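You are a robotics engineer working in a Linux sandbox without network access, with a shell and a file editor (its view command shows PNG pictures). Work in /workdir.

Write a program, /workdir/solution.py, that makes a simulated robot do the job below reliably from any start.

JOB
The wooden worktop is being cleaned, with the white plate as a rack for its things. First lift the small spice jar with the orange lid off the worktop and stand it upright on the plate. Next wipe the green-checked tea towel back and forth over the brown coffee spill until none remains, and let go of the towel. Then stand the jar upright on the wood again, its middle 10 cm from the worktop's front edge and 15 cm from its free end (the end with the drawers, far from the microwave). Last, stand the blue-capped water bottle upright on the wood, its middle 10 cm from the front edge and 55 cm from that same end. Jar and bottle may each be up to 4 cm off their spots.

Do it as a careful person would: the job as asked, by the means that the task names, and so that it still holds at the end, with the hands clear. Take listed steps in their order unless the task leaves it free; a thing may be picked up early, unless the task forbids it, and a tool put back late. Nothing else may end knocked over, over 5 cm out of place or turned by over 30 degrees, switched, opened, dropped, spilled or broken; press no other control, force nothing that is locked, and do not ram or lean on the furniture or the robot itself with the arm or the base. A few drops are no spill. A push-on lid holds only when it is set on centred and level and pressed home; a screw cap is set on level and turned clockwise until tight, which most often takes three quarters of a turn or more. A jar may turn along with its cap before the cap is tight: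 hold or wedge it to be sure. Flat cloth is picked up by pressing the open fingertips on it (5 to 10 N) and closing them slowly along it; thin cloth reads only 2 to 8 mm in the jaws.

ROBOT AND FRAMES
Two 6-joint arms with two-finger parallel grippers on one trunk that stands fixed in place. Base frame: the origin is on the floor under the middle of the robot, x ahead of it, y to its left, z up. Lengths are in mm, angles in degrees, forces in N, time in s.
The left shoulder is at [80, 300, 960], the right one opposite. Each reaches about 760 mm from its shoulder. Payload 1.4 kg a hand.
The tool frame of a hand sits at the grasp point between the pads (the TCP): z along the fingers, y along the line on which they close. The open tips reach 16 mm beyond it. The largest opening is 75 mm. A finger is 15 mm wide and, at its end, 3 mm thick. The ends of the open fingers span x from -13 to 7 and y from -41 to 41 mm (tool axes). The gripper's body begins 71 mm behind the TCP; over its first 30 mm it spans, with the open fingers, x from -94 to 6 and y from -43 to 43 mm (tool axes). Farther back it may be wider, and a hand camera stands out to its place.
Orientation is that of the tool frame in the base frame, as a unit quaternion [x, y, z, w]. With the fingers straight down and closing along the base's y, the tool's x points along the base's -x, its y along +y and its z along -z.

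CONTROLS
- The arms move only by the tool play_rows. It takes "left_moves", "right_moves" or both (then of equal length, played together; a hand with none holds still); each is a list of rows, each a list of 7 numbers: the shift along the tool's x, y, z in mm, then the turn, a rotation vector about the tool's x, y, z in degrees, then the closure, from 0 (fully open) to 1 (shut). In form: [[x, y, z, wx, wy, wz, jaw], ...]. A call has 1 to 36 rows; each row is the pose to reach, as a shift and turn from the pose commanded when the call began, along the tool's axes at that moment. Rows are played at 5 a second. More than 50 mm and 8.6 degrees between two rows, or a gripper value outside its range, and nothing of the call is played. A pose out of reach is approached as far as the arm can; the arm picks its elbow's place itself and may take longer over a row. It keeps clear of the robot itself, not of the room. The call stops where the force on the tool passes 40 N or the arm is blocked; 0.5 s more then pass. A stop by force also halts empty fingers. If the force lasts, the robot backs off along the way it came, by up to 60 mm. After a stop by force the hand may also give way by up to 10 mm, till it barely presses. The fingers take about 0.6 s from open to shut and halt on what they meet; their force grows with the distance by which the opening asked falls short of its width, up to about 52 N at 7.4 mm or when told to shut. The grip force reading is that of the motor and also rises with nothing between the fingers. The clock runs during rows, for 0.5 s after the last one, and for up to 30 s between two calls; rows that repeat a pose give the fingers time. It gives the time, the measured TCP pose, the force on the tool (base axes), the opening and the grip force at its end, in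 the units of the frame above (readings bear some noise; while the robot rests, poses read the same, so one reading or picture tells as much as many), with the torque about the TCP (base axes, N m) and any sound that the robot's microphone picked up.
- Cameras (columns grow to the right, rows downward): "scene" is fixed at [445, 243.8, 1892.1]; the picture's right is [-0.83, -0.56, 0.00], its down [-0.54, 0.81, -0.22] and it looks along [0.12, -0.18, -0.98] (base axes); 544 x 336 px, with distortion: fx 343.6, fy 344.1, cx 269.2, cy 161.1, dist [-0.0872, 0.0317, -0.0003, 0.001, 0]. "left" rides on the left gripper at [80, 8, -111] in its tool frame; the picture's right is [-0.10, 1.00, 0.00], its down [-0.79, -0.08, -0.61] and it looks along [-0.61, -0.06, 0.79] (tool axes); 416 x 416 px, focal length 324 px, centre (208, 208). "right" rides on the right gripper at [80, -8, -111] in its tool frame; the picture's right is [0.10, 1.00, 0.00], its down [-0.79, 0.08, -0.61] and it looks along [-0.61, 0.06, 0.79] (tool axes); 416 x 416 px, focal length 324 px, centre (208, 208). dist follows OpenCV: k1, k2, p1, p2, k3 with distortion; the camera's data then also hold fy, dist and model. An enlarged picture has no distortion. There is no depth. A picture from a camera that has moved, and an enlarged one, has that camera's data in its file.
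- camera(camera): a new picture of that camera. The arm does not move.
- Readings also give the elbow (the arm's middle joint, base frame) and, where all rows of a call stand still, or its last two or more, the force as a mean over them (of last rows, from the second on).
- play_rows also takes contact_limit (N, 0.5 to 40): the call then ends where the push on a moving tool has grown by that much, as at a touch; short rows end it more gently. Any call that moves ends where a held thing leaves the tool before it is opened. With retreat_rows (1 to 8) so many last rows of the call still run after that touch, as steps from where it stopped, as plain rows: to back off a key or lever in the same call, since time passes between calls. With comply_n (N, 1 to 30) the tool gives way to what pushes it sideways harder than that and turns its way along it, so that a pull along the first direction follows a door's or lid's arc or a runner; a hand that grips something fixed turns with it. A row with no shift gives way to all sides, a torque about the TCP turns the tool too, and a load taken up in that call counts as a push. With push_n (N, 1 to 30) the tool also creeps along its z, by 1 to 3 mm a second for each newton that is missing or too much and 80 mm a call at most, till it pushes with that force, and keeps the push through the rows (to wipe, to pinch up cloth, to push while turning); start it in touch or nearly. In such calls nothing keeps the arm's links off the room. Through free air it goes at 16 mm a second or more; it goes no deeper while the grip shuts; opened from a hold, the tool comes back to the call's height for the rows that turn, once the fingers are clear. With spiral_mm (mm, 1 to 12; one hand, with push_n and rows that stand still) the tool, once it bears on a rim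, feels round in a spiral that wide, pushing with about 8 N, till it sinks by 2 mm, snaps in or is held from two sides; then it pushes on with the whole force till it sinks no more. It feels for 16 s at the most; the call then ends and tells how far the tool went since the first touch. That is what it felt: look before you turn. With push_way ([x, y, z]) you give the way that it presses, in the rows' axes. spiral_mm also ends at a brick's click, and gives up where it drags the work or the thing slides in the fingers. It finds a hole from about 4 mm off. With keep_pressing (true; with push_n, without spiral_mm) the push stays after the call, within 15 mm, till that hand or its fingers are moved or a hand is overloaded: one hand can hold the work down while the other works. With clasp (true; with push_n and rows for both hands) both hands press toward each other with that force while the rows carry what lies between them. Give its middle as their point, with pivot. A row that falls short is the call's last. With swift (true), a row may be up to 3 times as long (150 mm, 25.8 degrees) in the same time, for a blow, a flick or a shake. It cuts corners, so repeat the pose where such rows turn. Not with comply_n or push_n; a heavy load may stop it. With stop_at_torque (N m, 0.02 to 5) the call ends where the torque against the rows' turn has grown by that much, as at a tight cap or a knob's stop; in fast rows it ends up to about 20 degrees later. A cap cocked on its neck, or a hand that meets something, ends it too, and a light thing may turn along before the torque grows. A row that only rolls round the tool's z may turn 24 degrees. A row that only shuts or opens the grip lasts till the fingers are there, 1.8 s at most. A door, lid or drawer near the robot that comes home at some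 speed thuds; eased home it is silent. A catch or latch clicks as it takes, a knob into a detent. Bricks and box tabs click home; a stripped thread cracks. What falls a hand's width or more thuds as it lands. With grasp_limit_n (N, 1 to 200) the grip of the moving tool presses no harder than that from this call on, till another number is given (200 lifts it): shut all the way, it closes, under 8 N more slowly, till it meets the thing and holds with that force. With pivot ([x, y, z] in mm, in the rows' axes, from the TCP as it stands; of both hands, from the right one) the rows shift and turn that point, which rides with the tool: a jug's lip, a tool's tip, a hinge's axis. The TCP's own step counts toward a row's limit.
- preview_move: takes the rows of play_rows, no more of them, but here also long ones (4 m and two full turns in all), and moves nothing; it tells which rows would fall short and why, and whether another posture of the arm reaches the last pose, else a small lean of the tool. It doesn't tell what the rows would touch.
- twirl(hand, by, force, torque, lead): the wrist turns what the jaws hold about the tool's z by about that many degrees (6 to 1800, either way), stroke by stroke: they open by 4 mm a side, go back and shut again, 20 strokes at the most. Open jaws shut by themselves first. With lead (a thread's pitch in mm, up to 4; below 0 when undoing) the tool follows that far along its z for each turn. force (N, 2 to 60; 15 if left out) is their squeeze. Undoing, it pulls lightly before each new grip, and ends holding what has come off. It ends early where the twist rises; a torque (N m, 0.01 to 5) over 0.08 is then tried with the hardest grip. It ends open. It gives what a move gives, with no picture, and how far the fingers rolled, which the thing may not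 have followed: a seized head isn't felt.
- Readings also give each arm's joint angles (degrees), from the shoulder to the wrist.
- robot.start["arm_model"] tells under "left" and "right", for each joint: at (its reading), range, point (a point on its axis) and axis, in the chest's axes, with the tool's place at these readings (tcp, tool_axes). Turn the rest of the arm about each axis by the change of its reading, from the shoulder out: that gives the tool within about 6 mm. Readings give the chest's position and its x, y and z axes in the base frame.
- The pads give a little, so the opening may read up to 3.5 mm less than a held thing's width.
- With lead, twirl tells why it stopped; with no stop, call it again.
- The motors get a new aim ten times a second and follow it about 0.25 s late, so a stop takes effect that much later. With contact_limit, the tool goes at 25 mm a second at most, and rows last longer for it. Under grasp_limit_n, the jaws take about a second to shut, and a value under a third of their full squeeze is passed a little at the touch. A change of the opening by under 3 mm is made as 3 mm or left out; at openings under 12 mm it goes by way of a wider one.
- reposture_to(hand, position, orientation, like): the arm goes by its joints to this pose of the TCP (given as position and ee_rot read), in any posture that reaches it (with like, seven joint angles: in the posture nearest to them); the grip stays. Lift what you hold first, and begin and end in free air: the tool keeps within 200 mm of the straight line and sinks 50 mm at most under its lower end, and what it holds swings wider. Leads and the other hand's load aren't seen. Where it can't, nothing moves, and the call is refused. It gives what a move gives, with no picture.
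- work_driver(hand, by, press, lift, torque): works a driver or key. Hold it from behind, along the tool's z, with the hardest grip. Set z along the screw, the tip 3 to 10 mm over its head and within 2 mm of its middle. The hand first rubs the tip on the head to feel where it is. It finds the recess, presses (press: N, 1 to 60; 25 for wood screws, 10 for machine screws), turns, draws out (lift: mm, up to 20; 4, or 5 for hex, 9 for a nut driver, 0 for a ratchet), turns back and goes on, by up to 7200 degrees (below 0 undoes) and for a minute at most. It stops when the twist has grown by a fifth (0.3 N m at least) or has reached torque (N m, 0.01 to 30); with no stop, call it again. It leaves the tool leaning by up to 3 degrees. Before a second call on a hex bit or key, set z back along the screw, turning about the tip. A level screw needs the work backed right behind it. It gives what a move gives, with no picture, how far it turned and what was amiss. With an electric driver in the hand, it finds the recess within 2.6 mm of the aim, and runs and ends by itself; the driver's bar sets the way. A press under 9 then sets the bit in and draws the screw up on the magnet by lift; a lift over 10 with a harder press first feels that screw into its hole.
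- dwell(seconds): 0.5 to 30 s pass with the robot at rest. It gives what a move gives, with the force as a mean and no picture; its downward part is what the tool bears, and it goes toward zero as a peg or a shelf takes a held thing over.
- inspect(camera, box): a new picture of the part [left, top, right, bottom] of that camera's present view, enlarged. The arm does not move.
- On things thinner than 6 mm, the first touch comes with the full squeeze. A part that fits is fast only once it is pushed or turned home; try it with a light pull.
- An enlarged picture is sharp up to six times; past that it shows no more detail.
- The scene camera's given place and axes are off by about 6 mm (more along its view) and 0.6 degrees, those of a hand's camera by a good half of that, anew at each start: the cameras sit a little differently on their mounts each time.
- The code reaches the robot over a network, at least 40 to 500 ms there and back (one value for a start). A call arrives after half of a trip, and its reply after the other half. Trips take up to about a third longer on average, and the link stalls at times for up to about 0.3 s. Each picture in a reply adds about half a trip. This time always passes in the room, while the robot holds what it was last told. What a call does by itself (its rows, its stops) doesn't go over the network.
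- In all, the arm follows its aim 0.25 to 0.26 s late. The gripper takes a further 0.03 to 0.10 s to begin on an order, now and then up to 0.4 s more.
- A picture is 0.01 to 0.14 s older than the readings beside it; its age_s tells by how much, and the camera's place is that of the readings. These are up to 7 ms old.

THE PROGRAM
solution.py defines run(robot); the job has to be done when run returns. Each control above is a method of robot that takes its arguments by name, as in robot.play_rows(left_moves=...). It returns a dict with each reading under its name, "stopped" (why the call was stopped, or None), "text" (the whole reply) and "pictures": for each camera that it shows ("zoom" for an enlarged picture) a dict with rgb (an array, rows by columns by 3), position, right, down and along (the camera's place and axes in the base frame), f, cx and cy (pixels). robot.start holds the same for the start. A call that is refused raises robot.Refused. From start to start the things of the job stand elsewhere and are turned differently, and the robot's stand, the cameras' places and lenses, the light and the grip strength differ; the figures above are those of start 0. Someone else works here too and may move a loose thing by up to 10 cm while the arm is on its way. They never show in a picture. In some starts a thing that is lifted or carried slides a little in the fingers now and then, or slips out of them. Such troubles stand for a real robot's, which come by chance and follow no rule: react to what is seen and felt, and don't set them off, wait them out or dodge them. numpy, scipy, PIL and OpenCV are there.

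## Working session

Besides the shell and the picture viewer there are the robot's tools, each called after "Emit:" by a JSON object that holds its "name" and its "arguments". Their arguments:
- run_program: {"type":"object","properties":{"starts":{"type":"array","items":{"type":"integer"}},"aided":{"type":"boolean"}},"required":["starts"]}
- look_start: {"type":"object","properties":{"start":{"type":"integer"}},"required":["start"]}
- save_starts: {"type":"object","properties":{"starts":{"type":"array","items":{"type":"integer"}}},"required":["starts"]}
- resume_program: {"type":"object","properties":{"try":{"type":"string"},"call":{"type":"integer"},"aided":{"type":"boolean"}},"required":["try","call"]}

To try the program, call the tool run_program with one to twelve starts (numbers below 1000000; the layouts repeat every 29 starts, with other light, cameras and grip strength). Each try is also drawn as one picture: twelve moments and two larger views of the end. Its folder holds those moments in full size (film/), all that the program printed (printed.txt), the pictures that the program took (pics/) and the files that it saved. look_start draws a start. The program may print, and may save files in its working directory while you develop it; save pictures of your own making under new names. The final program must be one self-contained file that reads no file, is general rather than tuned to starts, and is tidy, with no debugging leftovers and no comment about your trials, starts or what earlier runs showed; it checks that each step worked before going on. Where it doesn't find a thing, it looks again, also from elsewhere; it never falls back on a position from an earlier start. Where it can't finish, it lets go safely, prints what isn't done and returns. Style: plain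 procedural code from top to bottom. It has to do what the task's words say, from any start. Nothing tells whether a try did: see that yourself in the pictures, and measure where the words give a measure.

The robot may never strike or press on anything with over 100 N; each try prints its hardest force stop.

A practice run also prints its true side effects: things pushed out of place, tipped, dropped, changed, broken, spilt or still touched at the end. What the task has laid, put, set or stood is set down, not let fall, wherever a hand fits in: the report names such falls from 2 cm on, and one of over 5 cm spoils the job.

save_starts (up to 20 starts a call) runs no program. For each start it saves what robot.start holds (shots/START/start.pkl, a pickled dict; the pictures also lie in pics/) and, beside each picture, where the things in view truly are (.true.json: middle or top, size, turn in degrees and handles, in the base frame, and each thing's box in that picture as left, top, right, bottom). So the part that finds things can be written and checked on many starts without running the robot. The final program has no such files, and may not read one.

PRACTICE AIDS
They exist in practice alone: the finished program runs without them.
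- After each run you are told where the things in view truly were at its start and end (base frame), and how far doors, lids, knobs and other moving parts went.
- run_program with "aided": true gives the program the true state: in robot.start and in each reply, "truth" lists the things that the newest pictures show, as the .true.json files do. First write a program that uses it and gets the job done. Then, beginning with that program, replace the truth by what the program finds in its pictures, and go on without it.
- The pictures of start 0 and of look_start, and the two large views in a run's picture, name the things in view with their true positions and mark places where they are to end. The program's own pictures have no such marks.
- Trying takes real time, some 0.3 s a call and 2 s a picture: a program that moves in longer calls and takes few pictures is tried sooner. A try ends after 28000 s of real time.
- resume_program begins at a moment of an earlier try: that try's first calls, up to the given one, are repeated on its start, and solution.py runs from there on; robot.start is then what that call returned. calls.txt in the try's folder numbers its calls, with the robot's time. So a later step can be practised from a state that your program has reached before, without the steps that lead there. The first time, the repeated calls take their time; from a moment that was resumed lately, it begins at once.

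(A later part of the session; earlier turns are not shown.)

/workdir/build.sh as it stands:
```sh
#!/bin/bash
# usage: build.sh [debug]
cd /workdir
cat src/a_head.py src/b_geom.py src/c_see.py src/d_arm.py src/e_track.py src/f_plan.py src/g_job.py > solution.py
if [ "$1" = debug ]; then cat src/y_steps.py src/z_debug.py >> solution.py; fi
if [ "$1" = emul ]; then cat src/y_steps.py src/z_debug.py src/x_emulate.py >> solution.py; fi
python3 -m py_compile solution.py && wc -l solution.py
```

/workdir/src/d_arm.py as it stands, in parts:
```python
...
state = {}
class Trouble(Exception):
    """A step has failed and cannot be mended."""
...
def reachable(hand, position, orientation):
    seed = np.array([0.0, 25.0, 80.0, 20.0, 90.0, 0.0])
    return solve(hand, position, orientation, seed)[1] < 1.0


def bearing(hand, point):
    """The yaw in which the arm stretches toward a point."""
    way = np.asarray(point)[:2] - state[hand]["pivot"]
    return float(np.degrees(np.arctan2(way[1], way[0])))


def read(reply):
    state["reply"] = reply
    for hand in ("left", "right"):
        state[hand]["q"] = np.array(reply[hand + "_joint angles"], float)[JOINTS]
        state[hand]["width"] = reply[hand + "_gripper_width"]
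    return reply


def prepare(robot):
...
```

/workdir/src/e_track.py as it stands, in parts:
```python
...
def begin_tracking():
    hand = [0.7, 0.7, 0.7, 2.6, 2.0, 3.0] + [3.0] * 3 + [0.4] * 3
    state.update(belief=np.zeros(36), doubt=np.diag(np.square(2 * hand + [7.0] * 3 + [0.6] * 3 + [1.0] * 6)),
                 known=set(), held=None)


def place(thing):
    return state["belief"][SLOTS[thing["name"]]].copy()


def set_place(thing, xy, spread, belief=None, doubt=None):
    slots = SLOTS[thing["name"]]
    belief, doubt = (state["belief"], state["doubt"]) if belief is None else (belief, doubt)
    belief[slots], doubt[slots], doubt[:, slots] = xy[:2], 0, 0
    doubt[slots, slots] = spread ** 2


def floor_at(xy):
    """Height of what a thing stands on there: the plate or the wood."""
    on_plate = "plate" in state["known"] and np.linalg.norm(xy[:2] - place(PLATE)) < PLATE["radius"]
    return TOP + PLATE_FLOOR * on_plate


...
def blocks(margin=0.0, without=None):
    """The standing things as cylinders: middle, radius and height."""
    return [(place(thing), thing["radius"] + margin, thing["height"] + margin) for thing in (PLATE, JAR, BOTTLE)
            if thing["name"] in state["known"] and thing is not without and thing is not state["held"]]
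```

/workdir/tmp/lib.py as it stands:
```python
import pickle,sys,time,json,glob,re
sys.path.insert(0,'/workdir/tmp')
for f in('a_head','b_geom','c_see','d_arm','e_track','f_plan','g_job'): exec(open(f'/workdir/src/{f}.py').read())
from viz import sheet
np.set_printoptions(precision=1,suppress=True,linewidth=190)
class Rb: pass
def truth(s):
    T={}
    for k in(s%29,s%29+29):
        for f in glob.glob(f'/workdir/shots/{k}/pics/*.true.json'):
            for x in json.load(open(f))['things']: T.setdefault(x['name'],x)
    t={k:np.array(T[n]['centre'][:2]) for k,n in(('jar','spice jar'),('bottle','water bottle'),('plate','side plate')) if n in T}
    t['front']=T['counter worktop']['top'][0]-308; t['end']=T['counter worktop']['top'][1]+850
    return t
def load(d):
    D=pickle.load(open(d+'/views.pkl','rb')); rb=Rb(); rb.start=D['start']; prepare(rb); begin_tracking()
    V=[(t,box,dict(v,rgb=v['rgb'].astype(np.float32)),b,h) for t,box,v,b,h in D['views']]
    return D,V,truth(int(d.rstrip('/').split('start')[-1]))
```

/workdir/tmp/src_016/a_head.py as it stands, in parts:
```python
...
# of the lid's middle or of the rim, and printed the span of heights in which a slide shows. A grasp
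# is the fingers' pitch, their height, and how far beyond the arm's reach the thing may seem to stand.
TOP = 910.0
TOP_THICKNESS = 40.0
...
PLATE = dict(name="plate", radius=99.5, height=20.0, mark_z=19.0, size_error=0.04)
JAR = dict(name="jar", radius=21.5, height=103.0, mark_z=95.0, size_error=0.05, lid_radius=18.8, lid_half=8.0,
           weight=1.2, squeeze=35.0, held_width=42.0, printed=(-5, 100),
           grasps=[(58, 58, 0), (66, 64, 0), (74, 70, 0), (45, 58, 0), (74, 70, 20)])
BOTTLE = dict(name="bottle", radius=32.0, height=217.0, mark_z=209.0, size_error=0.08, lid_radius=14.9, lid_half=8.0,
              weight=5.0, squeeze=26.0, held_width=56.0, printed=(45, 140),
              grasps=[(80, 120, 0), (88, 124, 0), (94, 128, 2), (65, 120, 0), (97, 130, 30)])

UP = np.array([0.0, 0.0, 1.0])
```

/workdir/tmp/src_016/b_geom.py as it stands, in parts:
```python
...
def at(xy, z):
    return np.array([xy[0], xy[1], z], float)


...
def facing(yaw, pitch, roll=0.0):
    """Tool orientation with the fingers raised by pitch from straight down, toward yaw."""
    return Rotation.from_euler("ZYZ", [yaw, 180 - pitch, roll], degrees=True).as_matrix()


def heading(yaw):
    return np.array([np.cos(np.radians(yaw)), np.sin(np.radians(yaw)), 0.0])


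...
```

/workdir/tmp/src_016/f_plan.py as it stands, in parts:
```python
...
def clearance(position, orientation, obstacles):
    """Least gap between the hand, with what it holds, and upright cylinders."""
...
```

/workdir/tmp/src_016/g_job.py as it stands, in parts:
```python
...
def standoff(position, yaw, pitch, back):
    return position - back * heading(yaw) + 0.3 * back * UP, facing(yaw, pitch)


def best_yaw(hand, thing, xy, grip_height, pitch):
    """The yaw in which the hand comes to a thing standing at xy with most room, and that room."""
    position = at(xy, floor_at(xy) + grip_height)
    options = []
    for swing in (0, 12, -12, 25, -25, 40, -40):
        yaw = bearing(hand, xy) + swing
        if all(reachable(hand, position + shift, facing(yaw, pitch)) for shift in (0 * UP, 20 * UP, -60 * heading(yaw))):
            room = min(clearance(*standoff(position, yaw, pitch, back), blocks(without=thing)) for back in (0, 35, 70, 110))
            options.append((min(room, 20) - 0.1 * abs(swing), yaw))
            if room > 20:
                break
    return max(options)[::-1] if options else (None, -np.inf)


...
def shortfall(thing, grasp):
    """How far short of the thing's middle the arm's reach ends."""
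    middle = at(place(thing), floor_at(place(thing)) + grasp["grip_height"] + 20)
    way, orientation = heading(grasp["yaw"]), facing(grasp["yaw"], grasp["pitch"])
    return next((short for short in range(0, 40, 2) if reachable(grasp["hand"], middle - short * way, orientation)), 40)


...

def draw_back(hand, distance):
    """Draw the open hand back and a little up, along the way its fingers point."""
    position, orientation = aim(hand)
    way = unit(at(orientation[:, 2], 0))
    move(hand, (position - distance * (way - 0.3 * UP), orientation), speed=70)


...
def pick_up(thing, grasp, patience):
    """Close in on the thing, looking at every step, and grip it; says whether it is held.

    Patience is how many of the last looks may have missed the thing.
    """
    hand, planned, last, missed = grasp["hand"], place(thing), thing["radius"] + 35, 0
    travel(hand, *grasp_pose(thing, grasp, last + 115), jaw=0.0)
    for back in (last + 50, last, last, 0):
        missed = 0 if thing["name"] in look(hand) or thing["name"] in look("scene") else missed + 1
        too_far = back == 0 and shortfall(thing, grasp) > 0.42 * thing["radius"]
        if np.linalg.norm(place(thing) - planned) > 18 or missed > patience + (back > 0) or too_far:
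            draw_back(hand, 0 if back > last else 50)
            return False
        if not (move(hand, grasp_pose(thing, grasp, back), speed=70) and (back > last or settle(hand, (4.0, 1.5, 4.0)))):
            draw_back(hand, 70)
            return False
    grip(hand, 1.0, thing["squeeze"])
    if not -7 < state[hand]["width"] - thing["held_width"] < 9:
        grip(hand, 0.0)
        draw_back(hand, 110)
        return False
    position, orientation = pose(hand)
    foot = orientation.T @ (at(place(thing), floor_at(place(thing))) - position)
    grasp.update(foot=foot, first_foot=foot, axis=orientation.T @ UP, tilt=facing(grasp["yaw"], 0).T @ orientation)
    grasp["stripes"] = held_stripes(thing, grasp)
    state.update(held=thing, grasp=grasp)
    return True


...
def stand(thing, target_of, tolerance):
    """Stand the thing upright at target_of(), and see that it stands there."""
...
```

View /workdir/tmp/v.png

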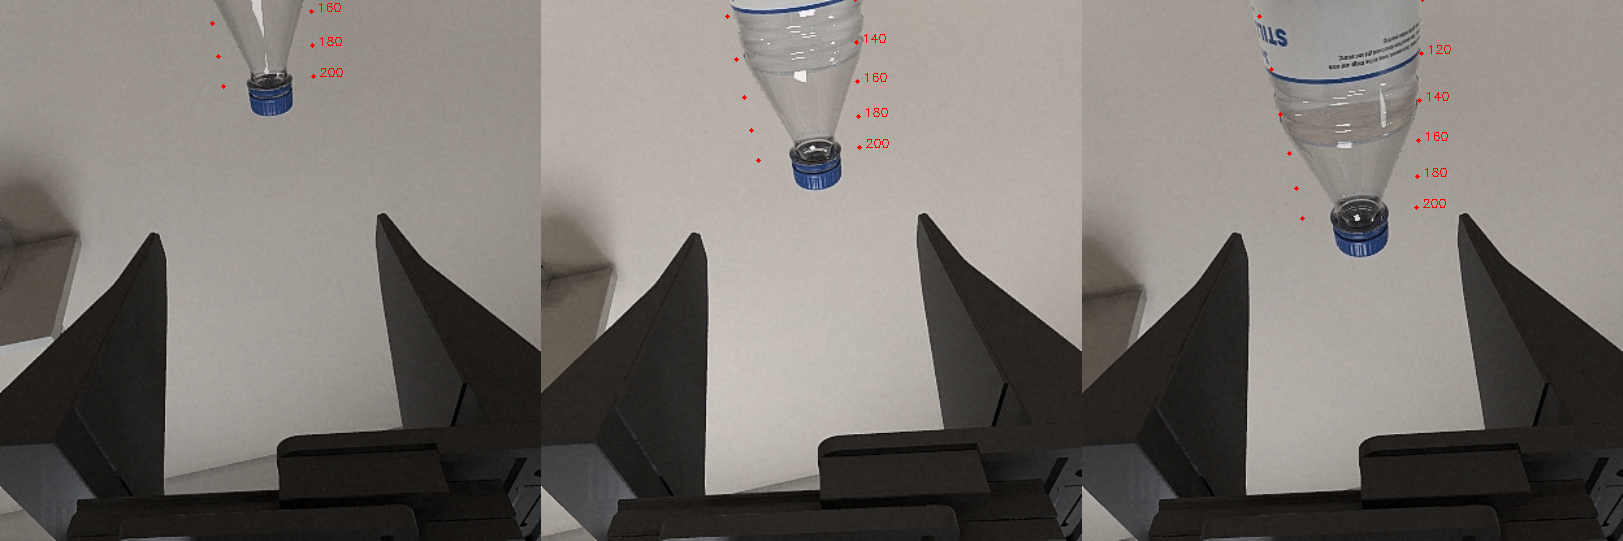

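```bash
cd /workdir && python3 - <<'EOF'
p='src/g_job.py'; s=open(p).read()
old=s[s.index('def best_yaw('):s.index('def draw_back(')]
new='''def shortfall(hand, position, yaw, pitch):
    """How far short of a position the arm's reach ends, if it is still to lift there."""
    way, orientation = heading(yaw), facing(yaw, pitch)
    return next((short for short in range(0, 30, 2) if reachable(hand, position + 20 * UP - short * way, orientation)), 30)


def best_yaw(hand, thing, xy, grip_height, pitch):
    """The yaw in which the hand comes best to a thing standing at xy, and a mark for room and reach."""
    middle = at(xy, floor_at(xy) + grip_height)
    options = []
    for swing in (0, 12, -12, 25, -25, 40, -40):
        yaw = bearing(hand, xy) + swing
        short = shortfall(hand, middle, yaw, pitch)
        poses = [standoff(middle - short * heading(yaw), yaw, pitch, back) for back in (0, 60, 35, 110)]
        room = min(clearance(*one, blocks(without=thing)) for one in poses)
        if short < 0.7 * thing["radius"] and room > -15 and all(reachable(hand, *one) for one in poses[:2]):
            options.append((min(room, 20) - 0.1 * abs(swing) - 60 * short / thing["radius"], yaw))
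        if room > 20 and (options or short == 30):
            break
    return max(options)[::-1] if options else (None, -np.inf)


def plan_grasp(thing, target):
    """Hand, yaw, pitch and grip height that suit both where the thing stands and its target."""
    best, best_mark = None, -np.inf
    for hand in ("left", "right"):
        for rank, (pitch, grip_height) in enumerate(thing["grasps"]):
            yaw, mark = best_yaw(hand, thing, place(thing), grip_height, pitch)
            mark = min(mark, best_yaw(hand, thing, target, grip_height, pitch)[1]) - rank
            if mark > best_mark:
                best, best_mark = dict(hand=hand, yaw=yaw, pitch=pitch, grip_height=grip_height), mark
            if best_mark > 16:
                return best
    if best is None:
        raise Trouble(f"no hand can take the {thing['name']} to its place")
    return best


def grasp_pose(thing, grasp, back):
    """The pose so far back from gripping the thing, or from as near to its middle as the arm reaches."""
    middle = at(place(thing), floor_at(place(thing)) + grasp["grip_height"])
    yaw, pitch = grasp["yaw"], grasp["pitch"]
    return standoff(middle - shortfall(grasp["hand"], middle, yaw, pitch) * heading(yaw), yaw, pitch, back)


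'''
s=s.replace(old,new)
s=s.replace('''    hand, planned, last, missed = grasp["hand"], place(thing), thing["radius"] + 35, 0
''','''    hand, planned, last, missed = grasp["hand"], place(thing), thing["radius"] + 35, 0
    planned_short = np.linalg.norm(grasp_pose(thing, grasp, 0)[0][:2] - planned)
''')
s=s.replace('''        too_far = back == 0 and shortfall(thing, grasp) > 0.42 * thing["radius"]
''','''        too_far = np.linalg.norm(grasp_pose(thing, grasp, 0)[0][:2] - place(thing)) > planned_short + 5
''')
open(p,'w').write(s)
p='src/a_head.py'; s=open(p).read()
s=s.replace('''A grasp
# is the fingers' pitch, their height, and how far beyond the arm's reach the thing may seem to stand.''','''A grasp
# is the fingers' pitch and their height; the flatter ones reach farther.''')
s=s.replace("grasps=[(58, 58, 0), (66, 64, 0), (74, 70, 0), (45, 58, 0), (74, 70, 20)]","grasps=[(58, 58), (66, 64), (74, 70), (45, 58)]")
s=s.replace("grasps=[(80, 120, 0), (88, 124, 0), (94, 128, 2), (65, 120, 0), (97, 130, 30)]","grasps=[(80, 120), (88, 124), (94, 128), (97, 133), (65, 120)]")
open(p,'w').write(s)
EOF
cat > tmp/tplan2.py <<'EOF'
exec(open('tmp/lib.py').read())
import os
runs={}
for d in sorted(glob.glob('runs/01[2-6]_*')): runs[int(d.split('start')[-1])%29]=d
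for s in range(29):
    if s not in runs: continue
    D=pickle.load(open(runs[s]+'/views.pkl','rb')); rb=Rb(); rb.start=D['start']; prepare(rb); begin_tracking(); T=truth(s)
    state['left']['offsets']=D['views'][-1][3][:6]*[0,0,0,1,1,1]; state['known']={'jar','bottle','plate'}; state.update(front=T['front']+4,end=T['end'])
    for th in(JAR,BOTTLE,PLATE): set_place(th,T[th['name']]+(4,1),3)
    line='%2d'%s; t0=time.time()
    for th,tg in((JAR,rack_spot),(JAR,jar_spot),(BOTTLE,bottle_spot)):
        g=plan_grasp(th,tg()); short=np.linalg.norm(grasp_pose(th,g,0)[0][:2]-place(th))
        room=min(clearance(*grasp_pose(th,g,b),blocks(without=th)) for b in(0,35,70))
        line+=' | %s p%d sw%3.0f sh%2.0f r%3.0f'%(g['hand'][0],g['pitch'],g['yaw']-bearing(g['hand'],place(th)),short,room); set_place(th,tg(),3)
    print(line,'%.1fs'%(time.time()-t0),flush=True)
EOF
python3 tmp/tplan2.py
```

```text
 0 | l p66 sw  0 sh 0 r100 | l p66 sw  0 sh 0 r 22 | l p94 sw  0 sh 0 r 18 1.1s
 1 | l p58 sw  0 sh 0 r100 | l p58 sw  0 sh 0 r 23 | l p80 sw  0 sh 0 r 98 0.1s
 2 | l p58 sw  0 sh 0 r100 | l p58 sw  0 sh 0 r 20 | l p80 sw  0 sh 0 r 98 0.1s
 3 | l p58 sw  0 sh 0 r100 | l p58 sw  0 sh 0 r 23 | l p80 sw  0 sh 0 r 98 0.1s
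 4 | l p58 sw  0 sh 0 r100 | l p58 sw  0 sh 0 r 23 | l p80 sw  0 sh 0 r 98 0.1s
 5 | l p58 sw  0 sh 0 r 82 | l p58 sw  0 sh 0 r 22 | l p80 sw  0 sh 0 r 98 0.2s
 6 | l p66 sw  0 sh 0 r100 | l p66 sw  0 sh 0 r 21 | l p94 sw  0 sh 0 r 18 1.2s
 7 | l p58 sw  0 sh 0 r100 | l p58 sw  0 sh 0 r 23 | l p80 sw  0 sh 0 r 98 0.1s
 8 | l p58 sw  0 sh 0 r100 | l p58 sw  0 sh 0 r 22 | l p80 sw  0 sh 0 r 98 0.1s
 9 | l p66 sw  0 sh 0 r100 | l p66 sw  0 sh 0 r 22 | l p97 sw  0 sh 2 r 16 1.5s
10 | l p58 sw  0 sh 0 r100 | l p58 sw  0 sh 0 r 25 | l p80 sw  0 sh 0 r 98 0.1s
11 | l p58 sw  0 sh 0 r100 | l p58 sw  0 sh 0 r 24 | l p80 sw  0 sh 0 r 98 0.1s
13 | l p58 sw  0 sh 0 r100 | l p58 sw  0 sh 0 r 25 | l p80 sw  0 sh 2 r 98 0.1s
14 | l p58 sw  0 sh 0 r100 | l p58 sw  0 sh 0 r 20 | l p80 sw  0 sh 0 r 98 0.1s
15 | l p58 sw  0 sh 0 r100 | l p58 sw  0 sh 0 r 20 | l p80 sw  0 sh 0 r 98 0.2s
16 | l p66 sw  0 sh 0 r100 | l p66 sw  0 sh 0 r 24 | l p94 sw  0 sh 0 r 18 1.1s
17 | l p58 sw  0 sh 0 r100 | l p58 sw  0 sh 0 r 20 | l p80 sw  0 sh 0 r 98 0.1s
18 | l p58 sw  0 sh 0 r100 | l p58 sw  0 sh 0 r 26 | l p80 sw  0 sh 0 r 98 0.1s
19 | l p58 sw  0 sh 0 r100 | l p58 sw  0 sh 0 r 23 | l p80 sw  0 sh 0 r 98 0.1s
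20 | l p58 sw  0 sh 0 r100 | l p58 sw  0 sh 0 r 20 | l p80 sw  0 sh 0 r 98 0.1s
21 | l p58 sw  0 sh 0 r 99 | l p58 sw  0 sh 0 r 23 | l p80 sw  0 sh 0 r 98 0.1s
22 | l p58 sw  0 sh 0 r100 | l p58 sw  0 sh 0 r 23 | l p80 sw  0 sh 0 r 98 0.1s
23 | l p58 sw  0 sh 0 r 88 | l p58 sw  0 sh 0 r 27 | l p80 sw  0 sh 0 r 98 0.0s
24 | l p58 sw  0 sh 0 r 96 | l p58 sw  0 sh 0 r 26 | l p80 sw  0 sh 0 r 98 0.1s
25 | l p66 sw  0 sh 0 r100 | l p66 sw  0 sh 0 r 19 | l p88 sw  0 sh 0 r 48 0.2s
26 | l p58 sw  0 sh 0 r100 | l p58 sw  0 sh 0 r 21 | l p80 sw  0 sh 0 r 98 0.1s
27 | l p58 sw  0 sh 0 r100 | l p58 sw  0 sh 0 r 25 | l p88 sw  0 sh 0 r 48 0.1s
28 | l p58 sw  0 sh 0 r 91 | l p58 sw  0 sh 0 r 29 | l p80 sw  0 sh 0 r 98 0.1s
```

```bash
cd /workdir && ./build.sh debug && cat > tmp/goal.py <<'EOF'
import sys,re
# usage: goal.py "start jx jy bx by" ...
exec(open('tmp/lib.py').read())
for a in sys.argv[1:]:
    s,jx,jy,bx,by=map(float,a.split()); T=truth(int(s))
    print(int(s),'jar %.0f bottle %.0f'%(np.hypot(jx-T['front']-100,jy-T['end']+150),np.hypot(bx-T['front']-100,by-T['end']+550)),end='; ')
EOF
```

```text
1310 solution.py
```

Emit:
{"name": "run_program", "arguments": {"starts": [67,64,58,85,41,42,43,44,45,46,47,63]}}

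```text
start 67: the program ran to its end; ended at 357 s after 212 calls; force stops 0; side effects: none; picture: runs/017_start67/film.png
truly, at the start (base frame, mm): spice jar middle [645.0, 263.0, 960.0], turned 119.0 degrees; side plate middle [761.0, 110.0, 920.0], turned 0.0 degrees; tea towel middle [710.0, -284.0, 913.0], its own corners [[569.0, -386.0, 911.0], [575.0, -384.0, 913.0], [575.0, -384.0, 915.0], [571.0, -377.0, 917.0]], 26% lying open; counter worktop top [838.0, -370.0, 910.0], turned -90.0 degrees; water bottle middle [786.0, 90.0, 1023.0], turned 0.0 degrees; lid middle [645.0, 263.0, 1004.0], turned 119.0 degrees; top counter drawer middle [774.0, 128.0, 778.0], slid to 0.0 (shut 0.0, open 475.0); left counter cupboard door middle [577.0, -454.0, 510.0], turned to 0.0 degrees (shut 0.0, open 94.0)
truly, at the end (base frame, mm): spice jar middle [630.0, 328.0, 960.0], turned 125.0 degrees; side plate middle [761.0, 110.0, 920.0], turned 0.0 degrees; tea towel middle [710.0, -333.0, 919.0], its own corners [[681.0, -494.0, 911.0], [684.0, -489.0, 913.0], [680.0, -493.0, 915.0], [672.0, -491.0, 917.0]], 19% lying open; counter worktop top [838.0, -370.0, 910.0], turned -90.0 degrees; water bottle middle [630.0, -76.0, 1016.0], turned -17.0 degrees; lid middle [630.0, 328.0, 1004.0], turned 125.0 degrees; lid middle [630.0, -76.0, 1120.0], turned -17.0 degrees
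truly, parts that move: top counter drawer slides from 0 (shut) to 475 (open) mm: 0 at the start, 0 to 0 on the way, 0 at the end; left counter cupboard door turns from 0 (shut) to 94 (open) degrees: 0 at the start, 0 to 0 on the way, 0 at the end; second counter drawer slides from 0 (shut) to 475 (open) mm: 0 at the start, 0 to 0 on the way, 0 at the end; microwave door turns from 0 (shut) to 100 (open) degrees: 0 at the start, 0 to 0 on the way, 0 at the end
front/end [533.1 481. ] [634.5 332.4] [634.6 -73.4] [768.1 113.5]

start 64: the program ran to its end; ended at 352 s after 207 calls; force stops 0; side effects: none; picture: runs/017_start64/film.png
truly, at the start (base frame, mm): spice jar middle [688.0, 253.0, 960.0], turned 20.0 degrees; side plate middle [774.0, 110.0, 920.0], turned 0.0 degrees; tea towel middle [710.0, -284.0, 913.0], its own corners [[569.0, -386.0, 911.0], [575.0, -384.0, 913.0], [575.0, -384.0, 915.0], [571.0, -377.0, 917.0]], 26% lying open; counter worktop top [838.0, -370.0, 910.0], turned -90.0 degrees; water bottle middle [799.0, 90.0, 1023.0], turned 0.0 degrees; lid middle [688.0, 253.0, 1004.0], turned 20.0 degrees; top counter drawer middle [774.0, 128.0, 778.0], slid to 0.0 (shut 0.0, open 475.0); left counter cupboard door middle [577.0, -454.0, 510.0], turned to 0.0 degrees (shut 0.0, open 94.0)
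truly, at the end (base frame, mm): spice jar middle [634.0, 332.0, 960.0], turned 22.0 degrees; side plate middle [775.0, 110.0, 920.0], turned 0.0 degrees; tea towel middle [723.0, -336.0, 918.0], its own corners [[665.0, -485.0, 911.0], [671.0, -482.0, 913.0], [668.0, -486.0, 914.0], [659.0, -481.0, 916.0]], 19% lying open; counter worktop top [838.0, -370.0, 910.0], turned -90.0 degrees; water bottle middle [636.0, -78.0, 1016.0], turned -18.0 degrees; lid middle [634.0, 332.0, 1004.0], turned 22.0 degrees; lid middle [636.0, -78.0, 1120.0], turned -18.0 degrees
truly, parts that move: top counter drawer slides from 0 (shut) to 475 (open) mm: 0 at the start, 0 to 0 on the way, 0 at the end; left counter cupboard door turns from 0 (shut) to 94 (open) degrees: 0 at the start, 0 to 0 on the way, 0 at the end; second counter drawer slides from 0 (shut) to 475 (open) mm: 0 at the start, 0 to 0 on the way, 0 at the end; microwave door turns from 0 (shut) to 100 (open) degrees: 0 at the start, 0 to 0 on the way, 0 at the end
front/end [537.2 482.6] [639.6 335.6] [642.8 -74.2] [784.9 114.7]

start 58: the program ran to its end; ended at 302 s after 204 calls; force stops 0; side effects: none; picture: runs/017_start58/film.png
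truly, at the start (base frame, mm): spice jar middle [583.0, 183.0, 960.0], turned 92.0 degrees; side plate middle [762.0, 110.0, 920.0], turned 0.0 degrees; tea towel middle [710.0, -284.0, 913.0], its own corners [[569.0, -386.0, 911.0], [575.0, -384.0, 913.0], [575.0, -384.0, 915.0], [571.0, -377.0, 917.0]], 26% lying open; counter worktop top [838.0, -370.0, 910.0], turned -90.0 degrees; water bottle middle [787.0, 90.0, 1023.0], turned 0.0 degrees; lid middle [583.0, 183.0, 1004.0], turned 92.0 degrees; top counter drawer middle [774.0, 128.0, 778.0], slid to 0.0 (shut 0.0, open 475.0); left counter cupboard door middle [577.0, -454.0, 510.0], turned to 0.0 degrees (shut 0.0, open 94.0)
truly, at the end (base frame, mm): spice jar middle [634.0, 329.0, 960.0], turned 108.0 degrees; side plate middle [762.0, 110.0, 920.0], turned 0.0 degrees; tea towel middle [712.0, -331.0, 918.0], its own corners [[697.0, -495.0, 911.0], [699.0, -489.0, 913.0], [697.0, -492.0, 915.0], [686.0, -489.0, 917.0]], 20% lying open; counter worktop top [838.0, -370.0, 910.0], turned -90.0 degrees; water bottle middle [635.0, -73.0, 1016.0], turned -18.0 degrees; lid middle [634.0, 329.0, 1004.0], turned 108.0 degrees; lid middle [635.0, -73.0, 1120.0], turned -18.0 degrees
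truly, parts that move: top counter drawer slides from 0 (shut) to 475 (open) mm: 0 at the start, 0 to 0 on the way, 0 at the end; left counter cupboard door turns from 0 (shut) to 94 (open) degrees: 0 at the start, 0 to 0 on the way, 0 at the end; second counter drawer slides from 0 (shut) to 475 (open) mm: 0 at the start, 0 to 0 on the way, 0 at the end; microwave door turns from 0 (shut) to 100 (open) degrees: 0 at the start, 0 to 0 on the way, 0 at the end
front/end [536.  481.5] [639.1 333. ] [642.6 -70. ] [772.1 115.2]

start 85: the program ran to its end; ended at 395 s after 270 calls; force stops 0; side effects: none; picture: runs/017_start85/film.png
truly, at the start (base frame, mm): spice jar middle [586.0, 136.0, 960.0], turned 62.0 degrees; side plate middle [751.0, 60.0, 920.0], turned 0.0 degrees; tea towel middle [660.0, -334.0, 913.0], its own corners [[519.0, -436.0, 911.0], [525.0, -434.0, 913.0], [525.0, -434.0, 915.0], [521.0, -427.0, 917.0]], 26% lying open; counter worktop top [788.0, -420.0, 910.0], turned -90.0 degrees; water bottle middle [776.0, 40.0, 1023.0], turned 0.0 degrees; lid middle [586.0, 136.0, 1004.0], turned 62.0 degrees; top counter drawer middle [724.0, 78.0, 778.0], slid to 0.0 (shut 0.0, open 475.0); left counter cupboard door middle [527.0, -504.0, 510.0], turned to 0.0 degrees (shut 0.0, open 94.0)
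truly, at the end (base frame, mm): spice jar middle [597.0, 278.0, 960.0], turned 73.0 degrees; side plate middle [751.0, 60.0, 920.0], turned 0.0 degrees; tea towel middle [664.0, -382.0, 918.0], its own corners [[649.0, -545.0, 911.0], [645.0, -537.0, 913.0], [643.0, -539.0, 915.0], [633.0, -537.0, 918.0]], 20% lying open; counter worktop top [788.0, -420.0, 910.0], turned -90.0 degrees; water bottle middle [578.0, -120.0, 1016.0], turned -25.0 degrees; lid middle [597.0, 278.0, 1004.0], turned 73.0 degrees; lid middle [578.0, -120.0, 1120.0], turned -25.0 degrees
truly, parts that move: top counter drawer slides from 0 (shut) to 475 (open) mm: 0 at the start, 0 to 0 on the way, 0 at the end; left counter cupboard door turns from 0 (shut) to 94 (open) degrees: 0 at the start, 0 to 0 on the way, 0 at the end; second counter drawer slides from 0 (shut) to 475 (open) mm: 0 at the start, 0 to 0 on the way, 0 at the end; microwave door turns from 0 (shut) to 100 (open) degrees: 0 at the start, 0 to 0 on the way, 0 at the end
jump 70.8 scene jar [723.9  82.6] [708.2  71.2]
jump 287.2 scene jar [588.5 280.1] [602.9 277.9]
jump 343.1 scene bottle [ 586.2 -122.7] [ 605.6 -129.9]
front/end [487.1 430.1] [604.7 279.6] [ 586.5 -117.8] [762.7  62.9]

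start 41: the program ran to its end; ended at 319 s after 231 calls; force stops 0; side effects: none; picture: runs/017_start41/film.png
truly, at the start (base frame, mm): spice jar middle [606.0, 247.0, 960.0], turned 83.0 degrees; side plate middle [608.0, 110.0, 920.0], turned 0.0 degrees; tea towel middle [710.0, -284.0, 913.0], its own corners [[569.0, -386.0, 911.0], [575.0, -384.0, 913.0], [575.0, -384.0, 915.0], [571.0, -377.0, 917.0]], 26% lying open; counter worktop top [838.0, -370.0, 910.0], turned -90.0 degrees; water bottle middle [633.0, 90.0, 1023.0], turned 0.0 degrees; lid middle [606.0, 247.0, 1004.0], turned 83.0 degrees; lid middle [633.0, 90.0, 1126.0], turned 0.0 degrees; top counter drawer middle [774.0, 128.0, 778.0], slid to 0.0 (shut 0.0, open 475.0); left counter cupboard door middle [577.0, -454.0, 510.0], turned to 0.0 degrees (shut 0.0, open 94.0)
truly, at the end (base frame, mm): spice jar middle [630.0, 327.0, 960.0], turned 91.0 degrees; side plate middle [608.0, 110.0, 920.0], turned 0.0 degrees; tea towel middle [712.0, -334.0, 917.0], its own corners [[678.0, -495.0, 911.0], [682.0, -491.0, 913.0], [680.0, -492.0, 915.0], [670.0, -489.0, 917.0]], 20% lying open; counter worktop top [838.0, -370.0, 910.0], turned -90.0 degrees; water bottle middle [628.0, -77.0, 1016.0], turned -18.0 degrees; lid middle [630.0, 327.0, 1004.0], turned 91.0 degrees; lid middle [628.0, -77.0, 1120.0], turned -18.0 degrees
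truly, parts that move: top counter drawer slides from 0 (shut) to 475 (open) mm: 0 at the start, 0 to 0 on the way, 0 at the end; left counter cupboard door turns from 0 (shut) to 94 (open) degrees: 0 at the start, 0 to 0 on the way, 0 at the end; second counter drawer slides from 0 (shut) to 475 (open) mm: 0 at the start, 0 to 0 on the way, 0 at the end; microwave door turns from 0 (shut) to 100 (open) degrees: 0 at the start, 0 to 0 on the way, 0 at the end
!! 249.7 bottle stopped in row 9 (left hand): the held thing left the tool; the comman
jump 266.1 scene bottle [674.3  80.6] [644.7  89.9]
slide 287.7 bottle 5
front/end [531.2 479.5] [633.3 329.7] [634.5 -73.1] [614.6 112.2]

start 42: the program ran to its end; ended at 436 s after 311 calls; force stops 0; side effects: none; picture: runs/017_start42/film.png
truly, at the start (base frame, mm): spice jar middle [555.0, 129.0, 960.0], turned 141.0 degrees; side plate middle [712.0, 60.0, 920.0], turned 0.0 degrees; tea towel middle [710.0, -334.0, 913.0], its own corners [[569.0, -436.0, 911.0], [575.0, -434.0, 913.0], [575.0, -434.0, 915.0], [571.0, -427.0, 917.0]], 26% lying open; counter worktop top [838.0, -420.0, 910.0], turned -90.0 degrees; water bottle middle [737.0, 40.0, 1023.0], turned 0.0 degrees; lid middle [555.0, 129.0, 1004.0], turned 141.0 degrees
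truly, at the end (base frame, mm): spice jar middle [627.0, 277.0, 960.0], turned 157.0 degrees; side plate middle [712.0, 60.0, 920.0], turned 0.0 degrees; tea towel middle [716.0, -377.0, 918.0], its own corners [[682.0, -537.0, 911.0], [684.0, -531.0, 913.0], [683.0, -532.0, 915.0], [673.0, -528.0, 917.0]], 20% lying open; counter worktop top [838.0, -420.0, 910.0], turned -90.0 degrees; water bottle middle [626.0, -125.0, 1016.0], turned -23.0 degrees; lid middle [627.0, 277.0, 1004.0], turned 157.0 degrees; lid middle [626.0, -125.0, 1120.0], turned -23.0 degrees
truly, parts that move: top counter drawer slides from 0 (shut) to 475 (open) mm: 0 at the start, 0 to 0 on the way, 0 at the end; second counter drawer slides from 0 (shut) to 475 (open) mm: 0 at the start, 0 to 0 on the way, 0 at the end; microwave door turns from 0 (shut) to 100 (open) degrees: 0 at the start, 0 to 0 on the way, 0 at the end; left counter cupboard door turns from 0 (shut) to 94 (open) degrees: 0 at the start, 0 to 0 on the way, 0 at the end
slide 212.4 jar 29
!! 291.3 bottle stopped in row 6 (left hand): the held thing left the tool; the comman
jump 305.1 scene bottle [749.  -21.4] [738.2  25.8]
slide 325.4 bottle 42
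!! 327.4 bottle stopped in row 1 (left hand): the held thing left the tool; the comman
jump 334.4 scene bottle [756.2  16.2] [747.6  39. ]
jump 381.8 scene bottle [ 632.4 -122.5] [ 641.1 -140.2]
front/end [533.2 428.7] [635.5 278. ] [ 633.6 -124.4] [721.4  60.2]

start 43: the program ran to its end; ended at 381 s after 269 calls; force stops 0; side effects: none; picture: runs/017_start43/film.png
truly, at the start (base frame, mm): spice jar middle [501.0, 282.0, 960.0], turned -100.0 degrees; side plate middle [693.0, 160.0, 920.0], turned 0.0 degrees; tea towel middle [660.0, -234.0, 913.0], its own corners [[519.0, -336.0, 911.0], [525.0, -334.0, 913.0], [525.0, -334.0, 915.0], [521.0, -327.0, 917.0]], 26% lying open; counter worktop top [788.0, -320.0, 910.0], turned -90.0 degrees; water bottle middle [718.0, 140.0, 1023.0], turned 0.0 degrees; lid middle [501.0, 282.0, 1004.0], turned -100.0 degrees; left counter cupboard door middle [527.0, -404.0, 510.0], turned to 0.0 degrees (shut 0.0, open 94.0); top counter drawer middle [724.0, 178.0, 778.0], slid to 0.0 (shut 0.0, open 475.0)
truly, at the end (base frame, mm): spice jar middle [581.0, 378.0, 960.0], turned -107.0 degrees; side plate middle [693.0, 160.0, 920.0], turned 0.0 degrees; tea towel middle [660.0, -285.0, 918.0], its own corners [[643.0, -446.0, 911.0], [642.0, -442.0, 913.0], [643.0, -442.0, 915.0], [636.0, -441.0, 917.0]], 19% lying open; counter worktop top [788.0, -320.0, 910.0], turned -90.0 degrees; water bottle middle [580.0, -24.0, 1016.0], turned -17.0 degrees; lid middle [581.0, 378.0, 1004.0], turned -107.0 degrees; lid middle [580.0, -24.0, 1120.0], turned -17.0 degrees
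truly, parts that move: left counter cupboard door turns from 0 (shut) to 94 (open) degrees: 0 at the start, 0 to 0 on the way, 0 at the end; top counter drawer slides from 0 (shut) to 475 (open) mm: 0 at the start, 0 to 0 on the way, 0 at the end; second counter drawer slides from 0 (shut) to 475 (open) mm: 0 at the start, 0 to 0 on the way, 0 at the end; microwave door turns from 0 (shut) to 100 (open) degrees: 0 at the start, 0 to 0 on the way, 0 at the end
slide 55.1 jar 5
slide 60.9 jar 10
slide 227.6 jar 24
!! 306.4 bottle stopped in row 9 (left hand): the held thing left the tool; the comman
slide 310.7 bottle 6
jump 323.1 scene bottle [764.5 131.6] [736.4 134.7]
front/end [485.2 531.7] [587.6 382. ] [588.9 -19.5] [704.7 162.4]

start 44: the program ran to its end; ended at 319 s after 206 calls; force stops 0; side effects: none; picture: runs/017_start44/film.png
truly, at the start (base frame, mm): spice jar middle [561.0, 309.0, 960.0], turned -42.0 degrees; side plate middle [684.0, 160.0, 920.0], turned 0.0 degrees; tea towel middle [710.0, -234.0, 913.0], its own corners [[569.0, -336.0, 911.0], [575.0, -334.0, 913.0], [575.0, -334.0, 915.0], [571.0, -327.0, 917.0]], 26% lying open; counter worktop top [838.0, -320.0, 910.0], turned -90.0 degrees; water bottle middle [709.0, 140.0, 1023.0], turned 0.0 degrees; lid middle [561.0, 309.0, 1004.0], turned -42.0 degrees; top counter drawer middle [774.0, 178.0, 778.0], slid to 0.0 (shut 0.0, open 475.0); lid middle [709.0, 140.0, 1126.0], turned 0.0 degrees; left counter cupboard door middle [577.0, -404.0, 510.0], turned to 0.0 degrees (shut 0.0, open 94.0)
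truly, at the end (base frame, mm): spice jar middle [635.0, 383.0, 960.0], turned -25.0 degrees; side plate middle [684.0, 160.0, 920.0], turned 0.0 degrees; tea towel middle [735.0, -281.0, 917.0], its own corners [[622.0, -392.0, 911.0], [627.0, -391.0, 913.0], [617.0, -393.0, 914.0], [612.0, -383.0, 916.0]], 21% lying open; counter worktop top [838.0, -320.0, 910.0], turned -90.0 degrees; water bottle middle [627.0, -20.0, 1016.0], turned -15.0 degrees; lid middle [635.0, 383.0, 1004.0], turned -25.0 degrees; lid middle [627.0, -20.0, 1120.0], turned -15.0 degrees
truly, parts that move: top counter drawer slides from 0 (shut) to 475 (open) mm: 0 at the start, 0 to 0 on the way, 0 at the end; left counter cupboard door turns from 0 (shut) to 94 (open) degrees: 0 at the start, 0 to 0 on the way, 0 at the end; second counter drawer slides from 0 (shut) to 475 (open) mm: 0 at the start, 0 to 0 on the way, 0 at the end; microwave door turns from 0 (shut) to 100 (open) degrees: 0 at the start, 0 to 0 on the way, 0 at the end
front/end [536.3 533.5] [641.9 387.4] [633.2 -17. ] [692.9 163.3]

start 45: the program ran to its end; ended at 260 s after 178 calls; force stops 0; side effects: bottle tipped; bottle is still touched; picture: runs/017_start45/film.png
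truly, at the start (base frame, mm): spice jar middle [607.0, 148.0, 960.0], turned -175.0 degrees; side plate middle [745.0, 60.0, 920.0], turned 0.0 degrees; tea towel middle [710.0, -334.0, 913.0], its own corners [[569.0, -436.0, 911.0], [575.0, -434.0, 913.0], [575.0, -434.0, 915.0], [571.0, -427.0, 917.0]], 26% lying open; counter worktop top [838.0, -420.0, 910.0], turned -90.0 degrees; water bottle middle [770.0, 40.0, 1023.0], turned 0.0 degrees; lid middle [607.0, 148.0, 1004.0], turned -175.0 degrees
truly, at the end (base frame, mm): spice jar middle [630.0, 278.0, 960.0], turned -162.0 degrees; side plate middle [742.0, 60.0, 920.0], turned -1.0 degrees; tea towel middle [714.0, -388.0, 918.0], its own corners [[687.0, -551.0, 911.0], [688.0, -545.0, 913.0], [686.0, -548.0, 914.0], [676.0, -545.0, 916.0]], 20% lying open; counter worktop top [838.0, -420.0, 910.0], turned -90.0 degrees; water bottle middle [574.0, 112.0, 1009.0], turned -1.0 degrees; lid middle [513.0, 134.0, 1089.0], turned -1.0 degrees; lid middle [630.0, 278.0, 1004.0], turned -162.0 degrees; top counter drawer middle [774.0, 78.0, 778.0], slid to 0.0 (shut 0.0, open 475.0)
truly, parts that move: top counter drawer slides from 0 (shut) to 475 (open) mm: 0 at the start, 0 to 0 on the way, 0 at the end; microwave door turns from 0 (shut) to 100 (open) degrees: 0 at the start, 0 to 0 on the way, 0 at the end; left counter cupboard door turns from 0 (shut) to 94 (open) degrees: 0 at the start, 0 to 0 on the way, 0 at the end; second counter drawer slides from 0 (shut) to 475 (open) mm: 0 at the start, 0 to 0 on the way, 0 at the end
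Stopped, as row 1 steps farther than a row can; nothing moved. Not done: standing the bottle on its spot; checking that jar and bottle are on their spots
Not done: taking the hands away: row 9 steps farther than a row can; nothing moved
front/end [533.3 427.4] [634.4 281. ] [775.8  43. ] [752.5  61.8]

start 46: the program ran to its end; ended at 332 s after 237 calls; force stops 0; side effects: none; picture: runs/017_start46/film.png
truly, at the start (base frame, mm): spice jar middle [553.0, 300.0, 960.0], turned 10.0 degrees; side plate middle [712.0, 160.0, 920.0], turned 0.0 degrees; tea towel middle [710.0, -234.0, 913.0], its own corners [[569.0, -336.0, 911.0], [575.0, -334.0, 913.0], [575.0, -334.0, 915.0], [571.0, -327.0, 917.0]], 26% lying open; counter worktop top [838.0, -320.0, 910.0], turned -90.0 degrees; water bottle middle [737.0, 140.0, 1023.0], turned 0.0 degrees; lid middle [553.0, 300.0, 1004.0], turned 10.0 degrees; top counter drawer middle [774.0, 178.0, 778.0], slid to 0.0 (shut 0.0, open 475.0); left counter cupboard door middle [577.0, -404.0, 510.0], turned to 0.0 degrees (shut 0.0, open 94.0); lid middle [737.0, 140.0, 1126.0], turned 0.0 degrees
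truly, at the end (base frame, mm): spice jar middle [632.0, 380.0, 960.0], turned 23.0 degrees; side plate middle [712.0, 160.0, 920.0], turned 0.0 degrees; tea towel middle [721.0, -288.0, 918.0], its own corners [[642.0, -428.0, 911.0], [648.0, -427.0, 913.0], [641.0, -429.0, 914.0], [634.0, -420.0, 916.0]], 20% lying open; counter worktop top [838.0, -320.0, 910.0], turned -90.0 degrees; water bottle middle [630.0, -26.0, 1016.0], turned -15.0 degrees; lid middle [632.0, 380.0, 1004.0], turned 23.0 degrees; lid middle [630.0, -26.0, 1120.0], turned -15.0 degrees
truly, parts that move: top counter drawer slides from 0 (shut) to 475 (open) mm: 0 at the start, 0 to 0 on the way, 0 at the end; left counter cupboard door turns from 0 (shut) to 94 (open) degrees: 0 at the start, 0 to 0 on the way, 0 at the end; second counter drawer slides from 0 (shut) to 475 (open) mm: 0 at the start, 0 to 0 on the way, 0 at the end; microwave door turns from 0 (shut) to 100 (open) degrees: 0 at the start, 0 to 0 on the way, 0 at the end
slide 220.0 jar 26
slide 302.3 bottle 5
front/end [532.7 531.4] [635.4 384.9] [635.3 -22.3] [719.6 165.5]

start 47: the program ran to its end; ended at 347 s after 216 calls; force stops 0; side effects: none; picture: runs/017_start47/film.png
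truly, at the start (base frame, mm): spice jar middle [623.0, 214.0, 960.0], turned -54.0 degrees; side plate middle [656.0, 60.0, 920.0], turned 0.0 degrees; tea towel middle [660.0, -334.0, 913.0], its own corners [[519.0, -436.0, 911.0], [525.0, -434.0, 913.0], [525.0, -434.0, 915.0], [521.0, -427.0, 917.0]], 26% lying open; counter worktop top [788.0, -420.0, 910.0], turned -90.0 degrees; water bottle middle [681.0, 40.0, 1023.0], turned 0.0 degrees; lid middle [623.0, 214.0, 1004.0], turned -54.0 degrees; top counter drawer middle [724.0, 78.0, 778.0], slid to 0.0 (shut 0.0, open 475.0); left counter cupboard door middle [527.0, -504.0, 510.0], turned to 0.0 degrees (shut 0.0, open 94.0)
truly, at the end (base frame, mm): spice jar middle [581.0, 277.0, 960.0], turned -48.0 degrees; side plate middle [656.0, 60.0, 920.0], turned 0.0 degrees; tea towel middle [664.0, -385.0, 918.0], its own corners [[639.0, -547.0, 911.0], [642.0, -542.0, 913.0], [643.0, -543.0, 915.0], [634.0, -541.0, 917.0]], 20% lying open; counter worktop top [788.0, -420.0, 910.0], turned -90.0 degrees; water bottle middle [579.0, -120.0, 1016.0], turned -16.0 degrees; lid middle [581.0, 277.0, 1004.0], turned -48.0 degrees; lid middle [579.0, -120.0, 1120.0], turned -16.0 degrees
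truly, parts that move: top counter drawer slides from 0 (shut) to 475 (open) mm: 0 at the start, 0 to 0 on the way, 0 at the end; left counter cupboard door turns from 0 (shut) to 94 (open) degrees: 0 at the start, 0 to 0 on the way, 0 at the end; second counter drawer slides from 0 (shut) to 475 (open) mm: 0 at the start, 0 to 0 on the way, 0 at the end; microwave door turns from 0 (shut) to 100 (open) degrees: 0 at the start, 0 to 0 on the way, 0 at the end
!! 105.9 None stopped in row 9 (right hand): the held thing left the tool; the comma
front/end [483.5 432. ] [586.8 279.7] [ 585.1 -118.8] [663.8  62. ]

start 63: the program ran to its end; ended at 312 s after 208 calls; force stops 0; side effects: none; picture: runs/017_start63/film.png
truly, at the start (base frame, mm): spice jar middle [560.0, 302.0, 960.0], turned 31.0 degrees; side plate middle [553.0, 160.0, 920.0], turned 0.0 degrees; tea towel middle [660.0, -234.0, 913.0], its own corners [[519.0, -336.0, 911.0], [525.0, -334.0, 913.0], [525.0, -334.0, 915.0], [521.0, -327.0, 917.0]], 26% lying open; counter worktop top [788.0, -320.0, 910.0], turned -90.0 degrees; water bottle middle [578.0, 140.0, 1023.0], turned 0.0 degrees; lid middle [560.0, 302.0, 1004.0], turned 31.0 degrees; lid middle [578.0, 140.0, 1126.0], turned 0.0 degrees; top counter drawer middle [724.0, 178.0, 778.0], slid to 0.0 (shut 0.0, open 475.0); left counter cupboard door middle [527.0, -404.0, 510.0], turned to 0.0 degrees (shut 0.0, open 94.0); second counter drawer middle [724.0, 178.0, 634.0], slid to 0.0 (shut 0.0, open 475.0)
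truly, at the end (base frame, mm): spice jar middle [574.0, 377.0, 960.0], turned 40.0 degrees; side plate middle [553.0, 160.0, 920.0], turned 0.0 degrees; tea towel middle [652.0, -288.0, 918.0], its own corners [[651.0, -452.0, 911.0], [644.0, -444.0, 913.0], [644.0, -447.0, 915.0], [635.0, -446.0, 917.0]], 20% lying open; counter worktop top [788.0, -320.0, 910.0], turned -90.0 degrees; water bottle middle [578.0, -24.0, 1016.0], turned -15.0 degrees; lid middle [574.0, 377.0, 1004.0], turned 40.0 degrees; lid middle [578.0, -24.0, 1120.0], turned -15.0 degrees
truly, parts that move: top counter drawer slides from 0 (shut) to 475 (open) mm: 0 at the start, 0 to 0 on the way, 0 at the end; left counter cupboard door turns from 0 (shut) to 94 (open) degrees: 0 at the start, 0 to 0 on the way, 0 at the end; second counter drawer slides from 0 (shut) to 475 (open) mm: 0 at the start, 0 to 0 on the way, 0 at the end; microwave door turns from 0 (shut) to 100 (open) degrees: 0 at the start, 0 to 0 on the way, 0 at the end
front/end [476.3 526.2] [577.6 378.4] [580.1 -22.6] [556.3 161.9]
```

```bash
cd /workdir && grep -n "plan_grasp bottle" -A45 runs/017_start45/log.txt | cut -c1-220; tail -8 runs/017_start45/calls.txt | cut -c1-300
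```

```text
195: 229.7 > plan_grasp bottle [ 633.3 -122.6]
196- 229.7 < plan_grasp {'hand': 'left', 'yaw': -19.8, 'pitch': 94, 'grip_height': 128}
197- 233.9    mv r True aim [ 360. -170. 1150.] err [-2.4  2.4 -0.8] [ 0.3 -0.1  0.4] F [-2.3, -0.6, -2.0] w 75.0 0.1  
198- 233.9 > pick_up bottle {'hand': 'left', 'yaw': -19.8, 'pitch': 94, 'grip_height': 128} 0
199- 236.1    mv l True aim [ 604.4  104.3 1098.6] err [-1.4 -2.9 -7.2] [ 0.3  1.1 -0.2] F [-4.7, 2.1, -1.1] w 75.0 0.1  
200- 236.1    look left ['bottle'] [635.  280.8] [776.   42.6] [752.9  61.6] [3.6 4.  4.4] [-0.3  0.3  0.4 -1.1  2.3  1.7]
201- 238.3    mv l True aim [ 665.9   82.1 1079.1] err [-1.9 -3.8 -7.1] [ 0.4  0.9 -0.5] F [-9.6, 4.0, -1.3] w 75.0 0.0  
202- 238.3    look left ['bottle'] [635.1 280.8] [776.2  42.5] [753.   61.6] [3.6 4.  4.4] [-0.3  0.3  0.4 -1.2  2.3  1.7]
203- 240.3    mv l True aim [ 713.1   65.2 1064.1] err [-1.4 -3.5 -7.7] [ 0.4  0.9 -0.5] F [-9.6, 2.6, -1.4] w 75.0 0.0  
204- 241.3    mv l True aim [ 713.1   65.2 1064.1] err [ 0.3 -0.6 -3.1] [0.3 0.6 0. ] F [-3.1, 1.6, -1.1] w 75.0 0.0  
205- 241.3    look left ['bottle'] [634.6 280.9] [775.9  42.9] [752.6  61.8] [3.5 4.  4.3] [ 0.   0.3  0.3 -1.2  2.6  1.7]
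206- 242.8    mv l True aim [ 712.8   65.6 1064.1] err [ 0.6 -0.5 -2.4] [0.2 0.5 0.3] F [-1.3, 0.2, -1.0] w 75.0 0.1  
207- 242.8    mv l True aim [ 712.8   65.6 1064.1] err [ 0.6 -0.5 -2.4] [0.2 0.5 0.3] F [-1.3, 0.2, -1.0] w 75.0 0.1  
208- 242.8    look left ['bottle'] [634.4 281. ] [775.8  43. ] [752.5  61.8] [3.5 3.9 4.3] [ 0.2  0.3  0.3 -1.2  2.7  1.7]
209- 245.2    mv l True aim [ 775.8   43.  1044. ] err [-0.8  0.7 -6.1] [0.4 0.9 0.2] F [-9.6, 3.1, 0.6] w 75.0 0.0  
210- 246.1    mv l True aim [ 775.8   43.  1044. ] err [ 1.4 -0.2 -0.9] [ 0.1  0.1 -0.2] F [-9.5, 4.7, -1.0] w 75.0 0.1  
211- 248.5    mv l None aim [ 775.8   43.  1044. ] err [ 1.6  0.2 -0.5] [-0.2 -0.4 -0. ] F [-1.6, -0.2, -1.6] w 56.0 22.0  
212- 248.5 < pick_up True
213- 248.5 > bring bottle {'hand': 'left', 'yaw': -19.8, 'pitch': 94, 'grip_height': 128} 
214- 248.5 > carry bottle {'hand': 'left', 'yaw': -19.8, 'pitch': 94, 'grip_height': 128} 
215- 250.9    mv l True aim [ 774.4   43.5 1076.1] err [ 0.8  0.3 -6.7] [ 0.1  0.2 -0.1] F [6.2, -2.9, -4.8] w 56.0 21.7  
216- 255.1    mv l True aim [ 774.4   43.5 1076.1] err [ -4.6   3.  -13.5] [0.4 1.2 0.2] F [13.0, -4.2, -2.9] w 56.0 22.1  
217- 255.1    slide 2
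218- 256.4    mv l True aim [ 773.9   43.7 1078.3] err [-7.3  4.2 15.7] [-0.8 -1.7 -0. ] F [1.7, -0.9, -3.9] w 56.0 21.7  
219- 259.8 > set_down
169 253.2 s play_rows
170 254.2 s play_rows
171 255.1 s play_rows
172 255.2 s camera
173 256.4 s play_rows
174 257.5 s play_rows
175 258.4 s play_rows
176 259.8 s play_rows
```

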